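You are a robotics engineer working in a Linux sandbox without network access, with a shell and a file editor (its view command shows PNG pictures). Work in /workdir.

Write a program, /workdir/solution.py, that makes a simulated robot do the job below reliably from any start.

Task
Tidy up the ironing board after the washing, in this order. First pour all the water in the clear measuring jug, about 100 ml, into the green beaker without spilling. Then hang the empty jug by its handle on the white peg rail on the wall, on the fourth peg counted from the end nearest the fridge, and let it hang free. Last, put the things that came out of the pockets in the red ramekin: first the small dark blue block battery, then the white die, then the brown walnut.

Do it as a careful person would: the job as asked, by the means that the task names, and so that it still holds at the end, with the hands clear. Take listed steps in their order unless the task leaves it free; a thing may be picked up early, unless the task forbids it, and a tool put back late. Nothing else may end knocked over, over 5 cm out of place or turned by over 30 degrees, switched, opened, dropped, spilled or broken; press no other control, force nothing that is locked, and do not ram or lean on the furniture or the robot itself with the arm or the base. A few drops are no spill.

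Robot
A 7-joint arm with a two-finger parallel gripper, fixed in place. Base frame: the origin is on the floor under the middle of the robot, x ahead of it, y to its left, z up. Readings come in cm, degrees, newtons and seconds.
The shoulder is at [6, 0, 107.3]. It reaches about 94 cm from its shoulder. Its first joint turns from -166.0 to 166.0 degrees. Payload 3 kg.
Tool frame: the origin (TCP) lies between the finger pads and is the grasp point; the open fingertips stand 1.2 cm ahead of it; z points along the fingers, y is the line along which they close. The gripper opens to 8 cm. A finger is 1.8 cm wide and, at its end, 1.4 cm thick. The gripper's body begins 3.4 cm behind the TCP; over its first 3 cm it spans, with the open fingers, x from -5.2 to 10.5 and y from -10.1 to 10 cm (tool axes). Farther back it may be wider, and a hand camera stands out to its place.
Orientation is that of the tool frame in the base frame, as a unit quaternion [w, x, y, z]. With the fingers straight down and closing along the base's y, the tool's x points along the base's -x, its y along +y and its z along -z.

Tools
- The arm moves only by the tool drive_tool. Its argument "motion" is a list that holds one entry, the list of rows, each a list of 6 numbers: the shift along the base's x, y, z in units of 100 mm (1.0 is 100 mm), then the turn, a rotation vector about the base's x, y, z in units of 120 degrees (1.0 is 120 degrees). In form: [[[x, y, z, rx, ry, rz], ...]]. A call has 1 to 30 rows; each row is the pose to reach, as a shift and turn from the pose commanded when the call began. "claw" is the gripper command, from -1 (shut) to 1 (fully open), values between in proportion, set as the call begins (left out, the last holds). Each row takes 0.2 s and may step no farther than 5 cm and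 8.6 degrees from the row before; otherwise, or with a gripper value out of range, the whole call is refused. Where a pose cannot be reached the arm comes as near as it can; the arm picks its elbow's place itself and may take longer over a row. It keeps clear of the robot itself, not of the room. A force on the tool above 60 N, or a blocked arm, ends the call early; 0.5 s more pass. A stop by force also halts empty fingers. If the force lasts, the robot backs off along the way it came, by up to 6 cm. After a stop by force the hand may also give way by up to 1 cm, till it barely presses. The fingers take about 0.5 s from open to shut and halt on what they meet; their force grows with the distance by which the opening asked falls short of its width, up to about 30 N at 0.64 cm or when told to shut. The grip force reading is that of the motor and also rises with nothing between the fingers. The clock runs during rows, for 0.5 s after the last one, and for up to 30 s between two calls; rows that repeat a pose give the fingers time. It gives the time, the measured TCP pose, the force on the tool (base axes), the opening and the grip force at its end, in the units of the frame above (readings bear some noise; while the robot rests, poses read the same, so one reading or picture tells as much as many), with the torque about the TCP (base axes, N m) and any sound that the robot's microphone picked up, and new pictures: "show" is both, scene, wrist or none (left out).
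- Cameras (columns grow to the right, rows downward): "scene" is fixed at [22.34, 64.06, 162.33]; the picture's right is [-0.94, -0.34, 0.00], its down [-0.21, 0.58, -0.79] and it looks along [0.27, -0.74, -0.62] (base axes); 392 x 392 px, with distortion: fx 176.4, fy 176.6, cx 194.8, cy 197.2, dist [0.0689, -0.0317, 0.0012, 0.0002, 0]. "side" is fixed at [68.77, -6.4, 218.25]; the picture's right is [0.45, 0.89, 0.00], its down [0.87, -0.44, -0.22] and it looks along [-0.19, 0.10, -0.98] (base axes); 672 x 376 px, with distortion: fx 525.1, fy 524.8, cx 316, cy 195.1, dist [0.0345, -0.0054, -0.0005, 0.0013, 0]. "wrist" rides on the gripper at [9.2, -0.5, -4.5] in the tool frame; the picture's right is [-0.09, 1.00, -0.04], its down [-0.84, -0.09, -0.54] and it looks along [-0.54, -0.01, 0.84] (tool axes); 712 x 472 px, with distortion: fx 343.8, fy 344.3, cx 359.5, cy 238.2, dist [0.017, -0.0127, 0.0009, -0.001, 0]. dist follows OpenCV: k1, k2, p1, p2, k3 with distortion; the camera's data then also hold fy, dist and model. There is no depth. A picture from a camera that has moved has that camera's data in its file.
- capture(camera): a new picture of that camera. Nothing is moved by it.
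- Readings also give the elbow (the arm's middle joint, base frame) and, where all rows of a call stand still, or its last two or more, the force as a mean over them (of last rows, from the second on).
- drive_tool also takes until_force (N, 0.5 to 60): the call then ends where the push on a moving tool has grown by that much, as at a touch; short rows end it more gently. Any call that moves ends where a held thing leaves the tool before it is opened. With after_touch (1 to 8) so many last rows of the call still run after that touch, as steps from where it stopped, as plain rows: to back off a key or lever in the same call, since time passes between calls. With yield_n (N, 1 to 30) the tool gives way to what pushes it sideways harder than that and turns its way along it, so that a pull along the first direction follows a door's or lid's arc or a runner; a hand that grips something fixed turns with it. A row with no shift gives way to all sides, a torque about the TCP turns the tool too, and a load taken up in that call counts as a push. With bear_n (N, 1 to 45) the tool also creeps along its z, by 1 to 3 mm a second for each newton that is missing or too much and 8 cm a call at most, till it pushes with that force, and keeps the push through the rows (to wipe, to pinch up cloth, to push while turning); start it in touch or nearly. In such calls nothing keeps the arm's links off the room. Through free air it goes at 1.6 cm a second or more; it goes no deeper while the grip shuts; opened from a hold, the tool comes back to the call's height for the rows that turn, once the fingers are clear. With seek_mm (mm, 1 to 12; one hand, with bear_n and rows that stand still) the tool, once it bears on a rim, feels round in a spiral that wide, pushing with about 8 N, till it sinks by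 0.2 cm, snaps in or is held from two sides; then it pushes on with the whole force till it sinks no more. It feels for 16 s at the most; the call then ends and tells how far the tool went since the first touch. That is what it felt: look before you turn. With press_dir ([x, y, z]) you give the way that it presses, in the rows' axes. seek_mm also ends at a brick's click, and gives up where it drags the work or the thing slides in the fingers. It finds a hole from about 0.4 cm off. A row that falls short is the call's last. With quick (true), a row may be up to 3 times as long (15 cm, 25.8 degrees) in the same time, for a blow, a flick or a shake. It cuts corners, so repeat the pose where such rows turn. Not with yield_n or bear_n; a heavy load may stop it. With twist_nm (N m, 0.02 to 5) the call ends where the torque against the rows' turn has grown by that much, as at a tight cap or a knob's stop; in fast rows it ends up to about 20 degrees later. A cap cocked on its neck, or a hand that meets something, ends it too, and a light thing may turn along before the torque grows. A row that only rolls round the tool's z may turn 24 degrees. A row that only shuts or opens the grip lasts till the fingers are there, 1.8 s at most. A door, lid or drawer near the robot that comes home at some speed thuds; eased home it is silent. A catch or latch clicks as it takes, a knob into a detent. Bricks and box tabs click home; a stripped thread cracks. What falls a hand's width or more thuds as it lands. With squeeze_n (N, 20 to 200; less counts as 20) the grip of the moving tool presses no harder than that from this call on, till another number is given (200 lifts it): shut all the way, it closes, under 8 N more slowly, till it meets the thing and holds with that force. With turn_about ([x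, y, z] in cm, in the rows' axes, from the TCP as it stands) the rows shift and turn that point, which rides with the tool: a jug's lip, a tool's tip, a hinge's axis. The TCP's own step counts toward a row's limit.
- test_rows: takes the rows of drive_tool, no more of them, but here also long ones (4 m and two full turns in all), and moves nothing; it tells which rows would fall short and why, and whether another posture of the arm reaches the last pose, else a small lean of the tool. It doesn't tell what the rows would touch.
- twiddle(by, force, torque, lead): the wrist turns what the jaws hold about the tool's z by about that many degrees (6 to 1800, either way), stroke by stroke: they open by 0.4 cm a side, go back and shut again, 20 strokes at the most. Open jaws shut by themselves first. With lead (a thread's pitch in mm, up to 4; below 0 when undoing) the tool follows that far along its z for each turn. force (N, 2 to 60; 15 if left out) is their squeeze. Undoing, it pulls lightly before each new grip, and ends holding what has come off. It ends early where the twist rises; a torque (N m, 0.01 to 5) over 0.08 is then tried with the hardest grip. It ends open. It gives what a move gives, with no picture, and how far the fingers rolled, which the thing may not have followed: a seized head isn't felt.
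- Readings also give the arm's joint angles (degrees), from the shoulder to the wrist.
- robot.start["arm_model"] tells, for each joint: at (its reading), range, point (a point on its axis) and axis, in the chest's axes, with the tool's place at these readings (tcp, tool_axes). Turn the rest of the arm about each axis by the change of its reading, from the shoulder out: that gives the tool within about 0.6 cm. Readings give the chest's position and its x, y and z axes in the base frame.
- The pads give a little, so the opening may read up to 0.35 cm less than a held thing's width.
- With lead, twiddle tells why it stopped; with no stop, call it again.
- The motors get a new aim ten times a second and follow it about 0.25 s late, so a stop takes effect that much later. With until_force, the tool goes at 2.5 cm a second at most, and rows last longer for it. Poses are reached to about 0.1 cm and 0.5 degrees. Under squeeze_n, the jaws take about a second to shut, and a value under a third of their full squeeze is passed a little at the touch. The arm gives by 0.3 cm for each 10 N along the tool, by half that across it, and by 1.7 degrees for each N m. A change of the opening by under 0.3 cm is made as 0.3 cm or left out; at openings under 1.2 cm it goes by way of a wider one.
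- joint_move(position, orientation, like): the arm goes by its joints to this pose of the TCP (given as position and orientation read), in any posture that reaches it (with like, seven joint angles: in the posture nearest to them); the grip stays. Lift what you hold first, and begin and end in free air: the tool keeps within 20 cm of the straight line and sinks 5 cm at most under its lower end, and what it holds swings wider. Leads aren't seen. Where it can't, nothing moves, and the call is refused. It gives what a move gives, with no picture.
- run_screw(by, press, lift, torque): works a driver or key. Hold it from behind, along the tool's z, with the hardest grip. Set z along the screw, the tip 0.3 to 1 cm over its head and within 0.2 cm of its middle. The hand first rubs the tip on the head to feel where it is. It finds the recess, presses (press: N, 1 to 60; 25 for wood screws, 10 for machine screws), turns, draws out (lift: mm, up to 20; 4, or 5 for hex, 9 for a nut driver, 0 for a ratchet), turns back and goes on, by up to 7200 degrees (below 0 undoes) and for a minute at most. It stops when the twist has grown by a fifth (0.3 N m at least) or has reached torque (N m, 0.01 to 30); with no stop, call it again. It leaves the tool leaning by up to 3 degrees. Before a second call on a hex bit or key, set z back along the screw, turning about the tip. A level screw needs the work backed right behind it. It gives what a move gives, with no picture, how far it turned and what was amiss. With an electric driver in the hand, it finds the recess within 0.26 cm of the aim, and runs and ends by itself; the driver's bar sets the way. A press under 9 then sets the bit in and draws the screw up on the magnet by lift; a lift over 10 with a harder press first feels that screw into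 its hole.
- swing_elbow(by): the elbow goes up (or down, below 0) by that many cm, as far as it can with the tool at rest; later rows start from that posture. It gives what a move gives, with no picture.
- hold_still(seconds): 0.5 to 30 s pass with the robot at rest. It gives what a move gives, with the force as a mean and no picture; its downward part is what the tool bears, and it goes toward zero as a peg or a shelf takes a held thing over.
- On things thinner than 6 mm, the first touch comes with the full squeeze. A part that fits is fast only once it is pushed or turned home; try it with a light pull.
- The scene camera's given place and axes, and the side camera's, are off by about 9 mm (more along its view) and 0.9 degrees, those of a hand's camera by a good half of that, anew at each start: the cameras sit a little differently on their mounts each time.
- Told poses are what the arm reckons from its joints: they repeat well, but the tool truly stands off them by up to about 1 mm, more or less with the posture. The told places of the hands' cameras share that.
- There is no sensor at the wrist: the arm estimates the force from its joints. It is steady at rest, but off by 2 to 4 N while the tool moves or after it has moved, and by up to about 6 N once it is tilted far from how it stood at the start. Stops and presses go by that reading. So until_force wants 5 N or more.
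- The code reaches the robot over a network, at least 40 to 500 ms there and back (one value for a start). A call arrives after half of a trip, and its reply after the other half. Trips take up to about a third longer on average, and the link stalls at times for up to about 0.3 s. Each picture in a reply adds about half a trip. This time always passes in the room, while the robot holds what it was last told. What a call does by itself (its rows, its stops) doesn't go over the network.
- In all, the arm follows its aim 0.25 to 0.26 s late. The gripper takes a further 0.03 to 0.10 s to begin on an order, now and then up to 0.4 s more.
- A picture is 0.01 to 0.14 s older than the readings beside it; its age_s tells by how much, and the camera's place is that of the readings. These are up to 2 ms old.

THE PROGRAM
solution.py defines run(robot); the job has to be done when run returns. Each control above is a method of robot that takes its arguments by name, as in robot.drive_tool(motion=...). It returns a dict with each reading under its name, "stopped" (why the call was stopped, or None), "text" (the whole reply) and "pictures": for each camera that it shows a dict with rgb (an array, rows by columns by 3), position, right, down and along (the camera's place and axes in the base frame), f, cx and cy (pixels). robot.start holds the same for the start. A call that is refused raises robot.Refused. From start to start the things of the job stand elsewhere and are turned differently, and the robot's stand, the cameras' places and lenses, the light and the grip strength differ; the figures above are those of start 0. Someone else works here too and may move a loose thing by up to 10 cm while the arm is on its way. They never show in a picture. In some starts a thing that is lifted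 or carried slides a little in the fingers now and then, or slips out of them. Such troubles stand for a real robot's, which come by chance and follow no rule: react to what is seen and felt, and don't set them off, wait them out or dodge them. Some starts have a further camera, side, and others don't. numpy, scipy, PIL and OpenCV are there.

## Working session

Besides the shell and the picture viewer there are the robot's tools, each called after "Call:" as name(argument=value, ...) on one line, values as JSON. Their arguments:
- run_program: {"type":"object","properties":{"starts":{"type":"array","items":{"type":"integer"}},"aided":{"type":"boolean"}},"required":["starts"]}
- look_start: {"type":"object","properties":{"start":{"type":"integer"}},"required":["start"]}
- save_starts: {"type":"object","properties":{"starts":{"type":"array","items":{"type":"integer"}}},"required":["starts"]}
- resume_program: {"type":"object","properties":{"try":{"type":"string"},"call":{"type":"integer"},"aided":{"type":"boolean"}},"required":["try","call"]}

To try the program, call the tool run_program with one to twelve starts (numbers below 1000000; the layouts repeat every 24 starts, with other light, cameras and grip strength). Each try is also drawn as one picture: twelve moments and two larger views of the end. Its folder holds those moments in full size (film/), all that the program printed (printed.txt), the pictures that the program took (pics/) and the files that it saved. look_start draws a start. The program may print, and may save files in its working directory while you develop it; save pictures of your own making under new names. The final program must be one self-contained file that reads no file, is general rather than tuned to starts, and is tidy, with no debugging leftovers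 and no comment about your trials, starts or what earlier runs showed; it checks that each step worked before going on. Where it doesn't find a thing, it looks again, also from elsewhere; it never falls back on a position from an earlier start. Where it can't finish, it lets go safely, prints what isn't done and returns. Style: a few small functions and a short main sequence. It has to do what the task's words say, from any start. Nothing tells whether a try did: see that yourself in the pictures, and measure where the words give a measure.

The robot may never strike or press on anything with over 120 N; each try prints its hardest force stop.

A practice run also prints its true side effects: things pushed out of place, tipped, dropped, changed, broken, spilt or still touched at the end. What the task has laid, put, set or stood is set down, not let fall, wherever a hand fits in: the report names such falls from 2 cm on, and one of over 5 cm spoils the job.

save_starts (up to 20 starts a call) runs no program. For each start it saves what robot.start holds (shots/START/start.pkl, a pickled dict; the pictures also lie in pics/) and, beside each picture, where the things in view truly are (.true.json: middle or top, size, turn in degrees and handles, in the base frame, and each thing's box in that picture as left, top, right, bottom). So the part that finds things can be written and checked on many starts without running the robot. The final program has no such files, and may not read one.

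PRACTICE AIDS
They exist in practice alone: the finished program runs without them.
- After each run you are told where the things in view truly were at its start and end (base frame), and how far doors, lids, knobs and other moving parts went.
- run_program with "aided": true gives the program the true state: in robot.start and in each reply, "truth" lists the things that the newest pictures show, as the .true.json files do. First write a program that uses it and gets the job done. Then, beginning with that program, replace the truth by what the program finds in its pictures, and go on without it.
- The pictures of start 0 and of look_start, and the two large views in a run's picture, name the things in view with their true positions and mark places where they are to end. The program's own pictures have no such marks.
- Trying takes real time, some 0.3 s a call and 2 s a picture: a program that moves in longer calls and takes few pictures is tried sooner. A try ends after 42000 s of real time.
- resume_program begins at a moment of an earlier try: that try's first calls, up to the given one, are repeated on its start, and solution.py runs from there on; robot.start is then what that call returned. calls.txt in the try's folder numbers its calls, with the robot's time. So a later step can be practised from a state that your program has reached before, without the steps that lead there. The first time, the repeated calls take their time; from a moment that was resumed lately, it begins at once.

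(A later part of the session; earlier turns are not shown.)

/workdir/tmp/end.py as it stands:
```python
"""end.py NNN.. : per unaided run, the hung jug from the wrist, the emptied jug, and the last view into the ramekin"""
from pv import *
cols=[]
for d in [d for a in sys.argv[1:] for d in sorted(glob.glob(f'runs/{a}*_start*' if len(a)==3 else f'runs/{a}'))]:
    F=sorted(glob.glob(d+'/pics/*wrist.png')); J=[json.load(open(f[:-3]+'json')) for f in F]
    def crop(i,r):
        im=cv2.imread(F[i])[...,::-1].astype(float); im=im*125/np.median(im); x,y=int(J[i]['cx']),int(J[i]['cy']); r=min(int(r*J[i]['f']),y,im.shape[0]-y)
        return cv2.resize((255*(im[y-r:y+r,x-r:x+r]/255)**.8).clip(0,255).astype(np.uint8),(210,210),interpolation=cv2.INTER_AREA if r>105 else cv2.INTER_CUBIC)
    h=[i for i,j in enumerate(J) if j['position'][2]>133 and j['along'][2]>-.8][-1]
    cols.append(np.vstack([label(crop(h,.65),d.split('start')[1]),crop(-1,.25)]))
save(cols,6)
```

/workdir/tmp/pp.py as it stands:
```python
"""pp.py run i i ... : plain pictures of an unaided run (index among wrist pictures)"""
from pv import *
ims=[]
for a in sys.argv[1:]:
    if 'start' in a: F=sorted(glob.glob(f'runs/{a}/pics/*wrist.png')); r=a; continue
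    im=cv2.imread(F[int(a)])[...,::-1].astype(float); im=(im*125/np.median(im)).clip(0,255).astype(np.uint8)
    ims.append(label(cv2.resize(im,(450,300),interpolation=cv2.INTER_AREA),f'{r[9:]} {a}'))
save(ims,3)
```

View /workdir/tmp/o.png

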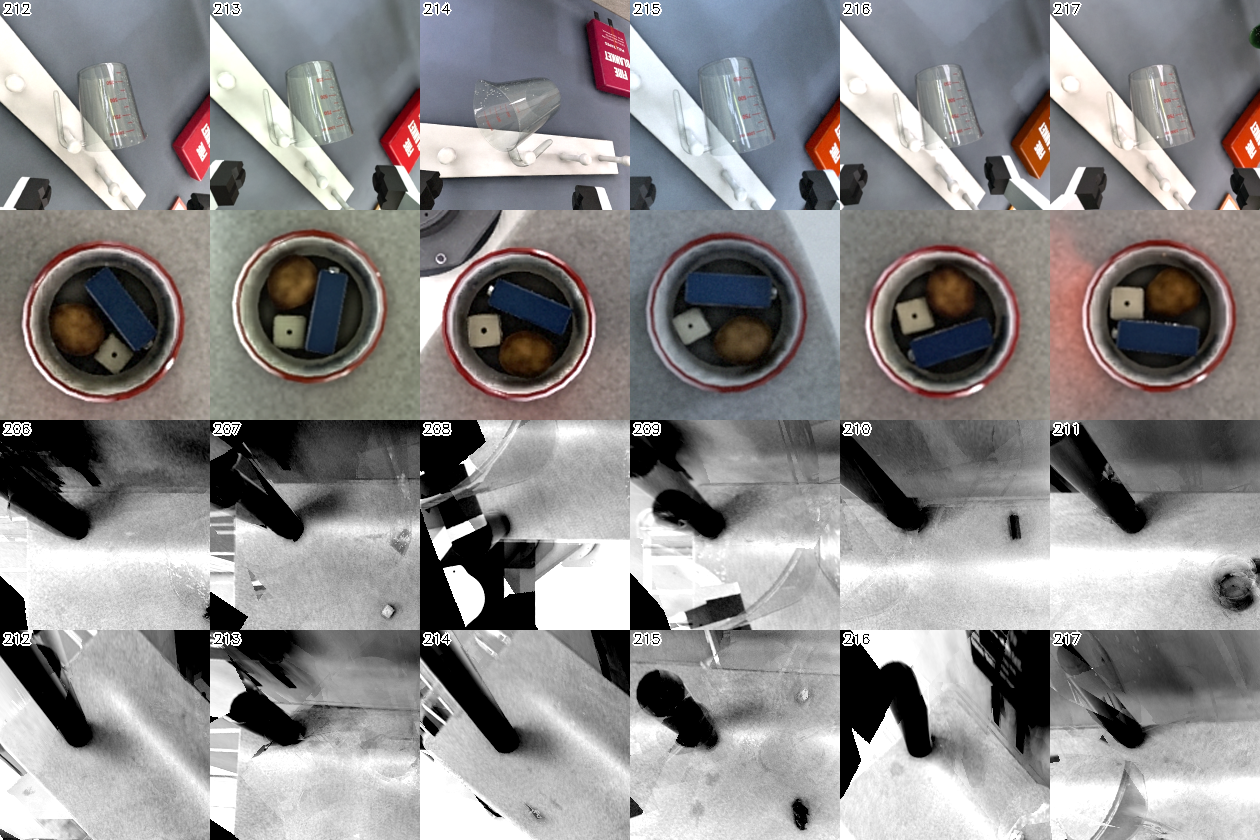

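```bash
cd /workdir; cp solution.py dev/final_a.py
```

```text
(no output)
```

Call:
run_program(starts=[218,219,220,221,222,223])

```text
start 218: the program ran to its end; ended at 405 s after 209 calls; force stops 0; side effects: none; picture: runs/037_start218/film.png
truly, at the start (base frame, cm): measuring jug middle [9.4, 35.4, 94.8], turned 100.0 degrees; picnic beaker middle [9.7, 61.8, 92.3], turned 26.0 degrees; nine volt battery middle [34.2, 58.5, 88.8], turned -102.0 degrees; ramekin middle [43.9, 44.7, 89.7], turned 37.0 degrees; die middle [43.5, 65.4, 88.5], turned -152.0 degrees; walnut middle [41.6, 34.8, 89.0], turned -38.0 degrees
truly, at the end (base frame, cm): measuring jug middle [13.3, 78.1, 135.0], turned 170.0 degrees; picnic beaker middle [9.7, 61.8, 92.3], turned 26.0 degrees; nine volt battery middle [44.4, 44.7, 89.0], turned -114.0 degrees; ramekin middle [44.6, 44.6, 89.7], turned 35.0 degrees; die middle [46.5, 43.8, 89.1], turned -21.0 degrees; walnut middle [42.5, 45.4, 91.1], turned -139.0 degrees; dosing ball middle [44.0, 57.3, 90.3], turned -84.0 degrees; ironing board middle [23.6, 49.2, 43.5], turned 6.0 degrees
All done.

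start 219: the program ran to its end; ended at 516 s after 226 calls; force stops 0; side effects: none; picture: runs/037_start219/film.png
truly, at the start (base frame, cm): measuring jug middle [40.5, 36.9, 94.7], turned 81.0 degrees; picnic beaker middle [11.3, 29.7, 92.2], turned 59.0 degrees; nine volt battery middle [64.8, 29.7, 88.8], turned 155.0 degrees; ramekin middle [55.2, 46.1, 89.6], turned 66.0 degrees; die middle [45.0, 24.2, 88.3], turned -163.0 degrees; walnut middle [77.7, 21.1, 89.0], turned -52.0 degrees
truly, at the end (base frame, cm): measuring jug middle [44.0, 67.3, 134.8], turned 22.0 degrees; picnic beaker middle [11.3, 29.7, 92.2], turned 59.0 degrees; nine volt battery middle [55.9, 44.5, 89.4], turned -165.0 degrees; ramekin middle [55.3, 45.7, 89.6], turned 67.0 degrees; die middle [53.3, 45.9, 88.9], turned 114.0 degrees; walnut middle [55.8, 47.3, 89.6], turned 116.0 degrees; ironing board middle [54.2, 37.2, 43.4], turned 5.0 degrees; dosing ball middle [74.7, 45.0, 90.2], turned -85.0 degrees
All done.

start 220: the program ran to its end; ended at 493 s after 226 calls; force stops 0; side effects: none; picture: runs/037_start220/film.png
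truly, at the start (base frame, cm): measuring jug middle [39.4, 57.5, 95.1], turned -62.0 degrees; picnic beaker middle [29.7, 33.5, 92.6], turned -38.0 degrees; nine volt battery middle [58.0, 38.2, 89.1], turned -39.0 degrees; ramekin middle [58.2, 30.8, 90.0], turned 22.0 degrees; die middle [55.7, 57.6, 88.7], turned -35.0 degrees; walnut middle [68.0, 30.4, 89.3], turned 78.0 degrees
truly, at the end (base frame, cm): measuring jug middle [35.1, 65.2, 135.1], turned 27.0 degrees; picnic beaker middle [29.7, 33.5, 92.6], turned -38.0 degrees; nine volt battery middle [57.9, 29.3, 89.7], turned -23.0 degrees; ramekin middle [58.3, 30.5, 90.0], turned 21.0 degrees; die middle [60.3, 30.4, 89.3], turned -121.0 degrees; walnut middle [57.6, 32.2, 89.9], turned -168.0 degrees; ironing board middle [53.9, 46.0, 43.8], turned -1.0 degrees; dosing ball middle [75.1, 51.7, 90.6], turned -91.0 degrees
All done.

start 221: the program ran to its end; ended at 430 s after 208 calls; force stops 0; side effects: none; picture: runs/037_start221/film.png
truly, at the start (base frame, cm): measuring jug middle [64.9, 39.8, 95.5], turned 88.0 degrees; picnic beaker middle [34.7, 60.2, 93.0], turned 166.0 degrees; nine volt battery middle [53.1, 12.2, 89.6], turned 84.0 degrees; ramekin middle [65.3, 8.0, 90.4], turned 33.0 degrees; die middle [49.2, 21.4, 89.2], turned 0.0 degrees; walnut middle [77.5, 24.3, 89.8], turned -65.0 degrees
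truly, at the end (base frame, cm): measuring jug middle [59.0, 57.3, 135.5], turned 105.0 degrees; picnic beaker middle [34.7, 60.2, 93.0], turned 166.0 degrees; nine volt battery middle [64.5, 9.2, 90.2], turned 26.0 degrees; ramekin middle [65.0, 7.9, 90.4], turned 30.0 degrees; die middle [63.7, 6.6, 89.8], turned 6.0 degrees; walnut middle [66.7, 7.1, 90.4], turned -117.0 degrees; dosing ball middle [80.8, 14.8, 91.0], turned -137.0 degrees; ironing board middle [62.1, 26.2, 44.2], turned -47.0 degrees
All done.

start 222: the program ran to its end; ended at 417 s after 210 calls; force stops 0; side effects: none; picture: runs/037_start222/film.png
truly, at the start (base frame, cm): measuring jug middle [-0.6, 60.2, 94.7], turned -158.0 degrees; picnic beaker middle [-0.5, 44.0, 92.3], turned -20.0 degrees; nine volt battery middle [22.9, 62.5, 88.8], turned 10.0 degrees; ramekin middle [29.7, 40.9, 89.6], turned 82.0 degrees; die middle [13.8, 67.6, 88.4], turned -140.0 degrees; walnut middle [51.4, 40.1, 89.0], turned 166.0 degrees
truly, at the end (base frame, cm): measuring jug middle [29.4, 70.4, 134.8], turned 22.0 degrees; picnic beaker middle [-0.5, 44.0, 92.3], turned -20.0 degrees; nine volt battery middle [29.3, 39.5, 89.4], turned -13.0 degrees; ramekin middle [29.5, 40.8, 89.6], turned 81.0 degrees; die middle [28.0, 41.8, 89.0], turned 160.0 degrees; walnut middle [30.9, 41.9, 89.6], turned -93.0 degrees; dosing ball middle [48.2, 59.2, 90.2], turned -86.0 degrees; ironing board middle [27.6, 51.6, 43.4], turned 4.0 degrees
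All done.

start 223: the program ran to its end; ended at 448 s after 218 calls; force stops 0; side effects: none; picture: runs/037_start223/film.png
truly, at the start (base frame, cm): measuring jug middle [38.9, 50.9, 94.7], turned 83.0 degrees; picnic beaker middle [17.9, 33.2, 92.2], turned -116.0 degrees; nine volt battery middle [48.0, 35.5, 88.7], turned 114.0 degrees; ramekin middle [67.3, 51.3, 89.5], turned -7.0 degrees; die middle [57.9, 45.9, 88.3], turned -65.0 degrees; walnut middle [68.1, 32.1, 88.9], turned -131.0 degrees
truly, at the end (base frame, cm): measuring jug middle [35.0, 64.3, 134.8], turned 19.0 degrees; picnic beaker middle [17.9, 33.2, 92.2], turned -116.0 degrees; nine volt battery middle [67.7, 52.7, 89.3], turned 162.0 degrees; ramekin middle [67.3, 51.4, 89.5], turned -7.0 degrees; die middle [68.9, 50.1, 88.9], turned -1.0 degrees; walnut middle [66.1, 50.3, 89.5], turned -76.0 degrees; dosing ball middle [79.3, 53.8, 90.2], turned -87.0 degrees; ironing board middle [58.5, 46.8, 43.4], turned 3.0 degrees
All done.
```

Call:
run_program(starts=[224,225,226,227,228,229])

```text
start 224: the program ran to its end; ended at 434 s after 216 calls; force stops 0; side effects: none; picture: runs/038_start224/film.png
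truly, at the start (base frame, cm): measuring jug middle [49.2, 42.6, 95.8], turned -3.0 degrees; picnic beaker middle [31.4, 37.9, 93.3], turned -107.0 degrees; nine volt battery middle [68.9, 54.1, 89.9], turned -168.0 degrees; ramekin middle [65.6, 36.0, 90.7], turned -95.0 degrees; die middle [50.2, 58.0, 89.5], turned -67.0 degrees; walnut middle [60.6, 47.6, 90.1], turned 132.0 degrees
truly, at the end (base frame, cm): measuring jug middle [37.1, 62.6, 135.9], turned 13.0 degrees; picnic beaker middle [31.4, 37.9, 93.3], turned -107.0 degrees; nine volt battery middle [64.9, 34.7, 90.5], turned 164.0 degrees; ramekin middle [65.3, 35.5, 90.7], turned -94.0 degrees; die middle [64.1, 37.1, 90.1], turned -106.0 degrees; walnut middle [66.8, 36.7, 90.9], turned 133.0 degrees; dosing ball middle [76.4, 51.4, 91.3], turned -88.0 degrees; ironing board middle [55.5, 44.8, 44.5], turned 2.0 degrees
All done.

start 225: the program ran to its end; ended at 543 s after 249 calls; force stops 0; side effects: none; picture: runs/038_start225/film.png
truly, at the start (base frame, cm): measuring jug middle [39.0, 48.6, 96.1], turned 180.0 degrees; picnic beaker middle [17.0, 37.4, 93.6], turned -99.0 degrees; nine volt battery middle [58.7, 54.0, 90.2], turned -91.0 degrees; ramekin middle [68.2, 59.2, 91.0], turned 46.0 degrees; die middle [78.8, 40.1, 89.7], turned -60.0 degrees; walnut middle [66.3, 39.7, 90.4], turned -174.0 degrees
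truly, at the end (base frame, cm): measuring jug middle [40.1, 62.0, 136.3], turned 17.0 degrees; picnic beaker middle [17.0, 37.4, 93.6], turned -99.0 degrees; nine volt battery middle [68.9, 54.3, 90.8], turned 165.0 degrees; ramekin middle [68.6, 53.0, 91.0], turned 46.0 degrees; die middle [70.7, 51.9, 90.3], turned -20.0 degrees; walnut middle [68.1, 52.1, 91.2], turned 137.0 degrees; dosing ball middle [81.7, 49.2, 91.6], turned -91.0 degrees; ironing board middle [60.6, 43.4, 44.8], turned -1.0 degrees
Trouble: the ramekin is not where it was seen.
All done.

start 226: the program ran to its end; ended at 510 s after 211 calls; force stops 0; side effects: none; picture: runs/038_start226/film.png
truly, at the start (base frame, cm): measuring jug middle [51.5, 34.7, 94.3], turned 33.0 degrees; picnic beaker middle [19.2, 58.1, 91.9], turned -114.0 degrees; nine volt battery middle [47.7, 14.8, 88.4], turned 53.0 degrees; ramekin middle [65.0, 25.8, 89.2], turned 75.0 degrees; die middle [61.2, 50.0, 88.0], turned -129.0 degrees; walnut middle [79.9, 26.9, 88.6], turned 77.0 degrees
truly, at the end (base frame, cm): measuring jug middle [77.4, 32.9, 134.5], turned -34.0 degrees; picnic beaker middle [19.2, 58.1, 91.9], turned -114.0 degrees; nine volt battery middle [65.6, 26.6, 89.0], turned -14.0 degrees; ramekin middle [65.2, 25.6, 89.2], turned 75.0 degrees; die middle [66.5, 23.7, 88.7], turned -107.0 degrees; walnut middle [64.0, 24.2, 89.2], turned 136.0 degrees; dosing ball middle [72.7, 18.8, 89.8], turned -141.0 degrees; ironing board middle [54.7, 31.3, 43.0], turned -51.0 degrees
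truly, parts that move: right code dial turns from 0 (shut) to 250 (open) degrees: 0 at the start, 0 to 0 on the way, 0 at the end; key safe door turns from 0 (shut) to 90 (open) degrees: 0 at the start, 0 to 0 on the way, 0 at the end
All done.

start 227: the program ran to its end; ended at 439 s after 215 calls; force stops 0; side effects: none; picture: runs/038_start227/film.png
truly, at the start (base frame, cm): measuring jug middle [28.7, 39.0, 95.3], turned 6.0 degrees; picnic beaker middle [5.5, 42.9, 92.8], turned 124.0 degrees; nine volt battery middle [66.3, 35.8, 89.3], turned 103.0 degrees; ramekin middle [43.5, 41.2, 90.2], turned -96.0 degrees; die middle [44.3, 50.9, 88.9], turned 81.0 degrees; walnut middle [59.0, 28.6, 89.5], turned -9.0 degrees
truly, at the end (base frame, cm): measuring jug middle [40.0, 62.4, 135.5], turned 17.0 degrees; picnic beaker middle [5.5, 42.9, 92.8], turned 124.0 degrees; nine volt battery middle [43.2, 39.7, 89.9], turned 156.0 degrees; ramekin middle [43.7, 40.9, 90.2], turned -99.0 degrees; die middle [45.8, 40.7, 89.5], turned 48.0 degrees; walnut middle [43.8, 42.6, 90.1], turned -24.0 degrees; ironing board middle [42.8, 44.0, 44.0], turned 1.0 degrees; dosing ball middle [63.8, 50.3, 90.8], turned -89.0 degrees
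All done.

start 228: the program ran to its end; ended at 500 s after 219 calls; force stops 0; side effects: none; picture: runs/038_start228/film.png
truly, at the start (base frame, cm): measuring jug middle [56.8, 49.2, 95.0], turned -34.0 degrees; picnic beaker middle [35.5, 26.1, 92.6], turned -170.0 degrees; nine volt battery middle [75.7, 25.8, 89.1], turned 27.0 degrees; ramekin middle [77.6, 40.5, 89.9], turned -109.0 degrees; die middle [74.5, 53.0, 88.7], turned 93.0 degrees; walnut middle [83.2, 21.7, 89.3], turned -65.0 degrees
truly, at the end (base frame, cm): measuring jug middle [44.4, 59.7, 135.1], turned 12.0 degrees; picnic beaker middle [35.5, 26.0, 92.6], turned -170.0 degrees; nine volt battery middle [78.1, 41.9, 89.7], turned -18.0 degrees; ramekin middle [77.7, 40.6, 89.9], turned -109.0 degrees; die middle [79.1, 39.2, 89.3], turned 83.0 degrees; walnut middle [75.9, 39.8, 90.1], turned -25.0 degrees; dosing ball middle [88.0, 42.5, 90.5], turned -96.0 degrees; ironing board middle [66.4, 38.7, 43.7], turned -6.0 degrees
All done.

start 229: the program ran to its end; ended at 453 s after 218 calls; force stops 0; side effects: none; picture: runs/038_start229/film.png
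truly, at the start (base frame, cm): measuring jug middle [23.9, 47.7, 95.9], turned -112.0 degrees; picnic beaker middle [12.8, 70.5, 93.4], turned 143.0 degrees; nine volt battery middle [55.6, 41.0, 90.0], turned 80.0 degrees; ramekin middle [45.4, 27.3, 90.8], turned 31.0 degrees; die middle [50.6, 33.3, 89.5], turned -22.0 degrees; walnut middle [55.7, 27.8, 90.2], turned -128.0 degrees
truly, at the end (base frame, cm): measuring jug middle [60.2, 54.5, 135.9], turned 109.0 degrees; picnic beaker middle [12.8, 70.5, 93.4], turned 143.0 degrees; nine volt battery middle [43.9, 27.5, 90.6], turned 64.0 degrees; ramekin middle [45.2, 27.1, 90.8], turned 30.0 degrees; die middle [44.8, 24.9, 90.1], turned 68.0 degrees; walnut middle [46.5, 27.0, 90.9], turned -157.0 degrees; dosing ball middle [61.6, 35.0, 91.4], turned -135.0 degrees; ironing board middle [42.4, 45.5, 44.6], turned -45.0 degrees
All done.
```

```bash
cd /workdir; python3 tmp/end.py 037 038; cp tmp/o.png tmp/o1.png; python3 tmp/wet2.py 037 038; python3 -c "
import cv2,numpy as np; cv2.imwrite('tmp/o.png',np.vstack([cv2.imread('tmp/o1.png'),cv2.imread('tmp/o.png')]))"
```

```text
(no output)
```

View /workdir/tmp/o.png

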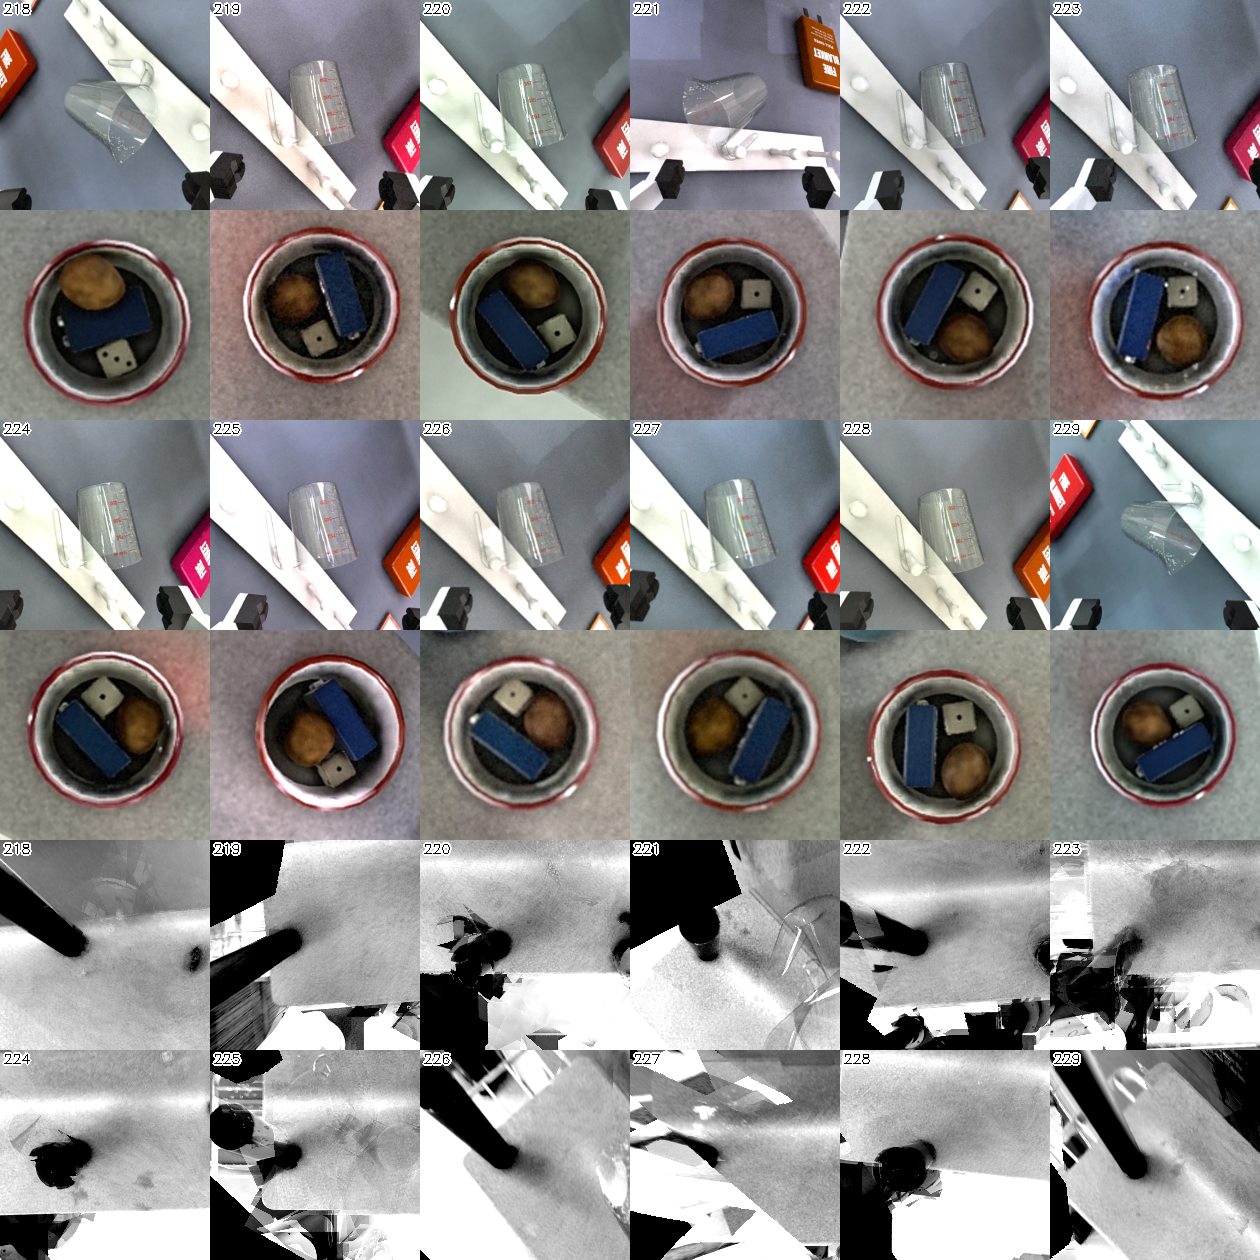

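```bash
cd /workdir; n=$(sed '/hold_still/q' runs/037_start223/calls.txt | grep -c capture); python3 tmp/pp.py 037_start223 $n $((n+1)) $((n+3)) $((n+5)) $((n+6)) $((n+7))
```

```text
(no output)
```

View /workdir/tmp/o.png

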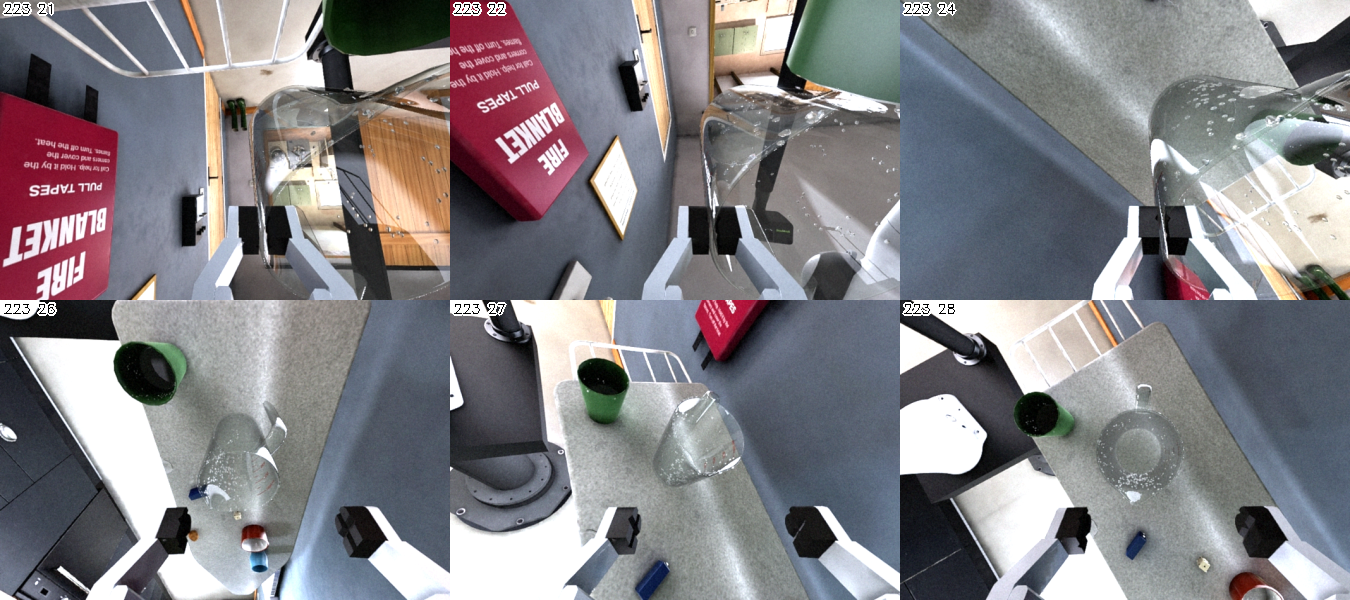

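```bash
cd /workdir && cmp solution.py dev/final_a.py && echo same && python3 -m py_compile solution.py && wc -l solution.py
```

```text
same
1358 solution.py
```

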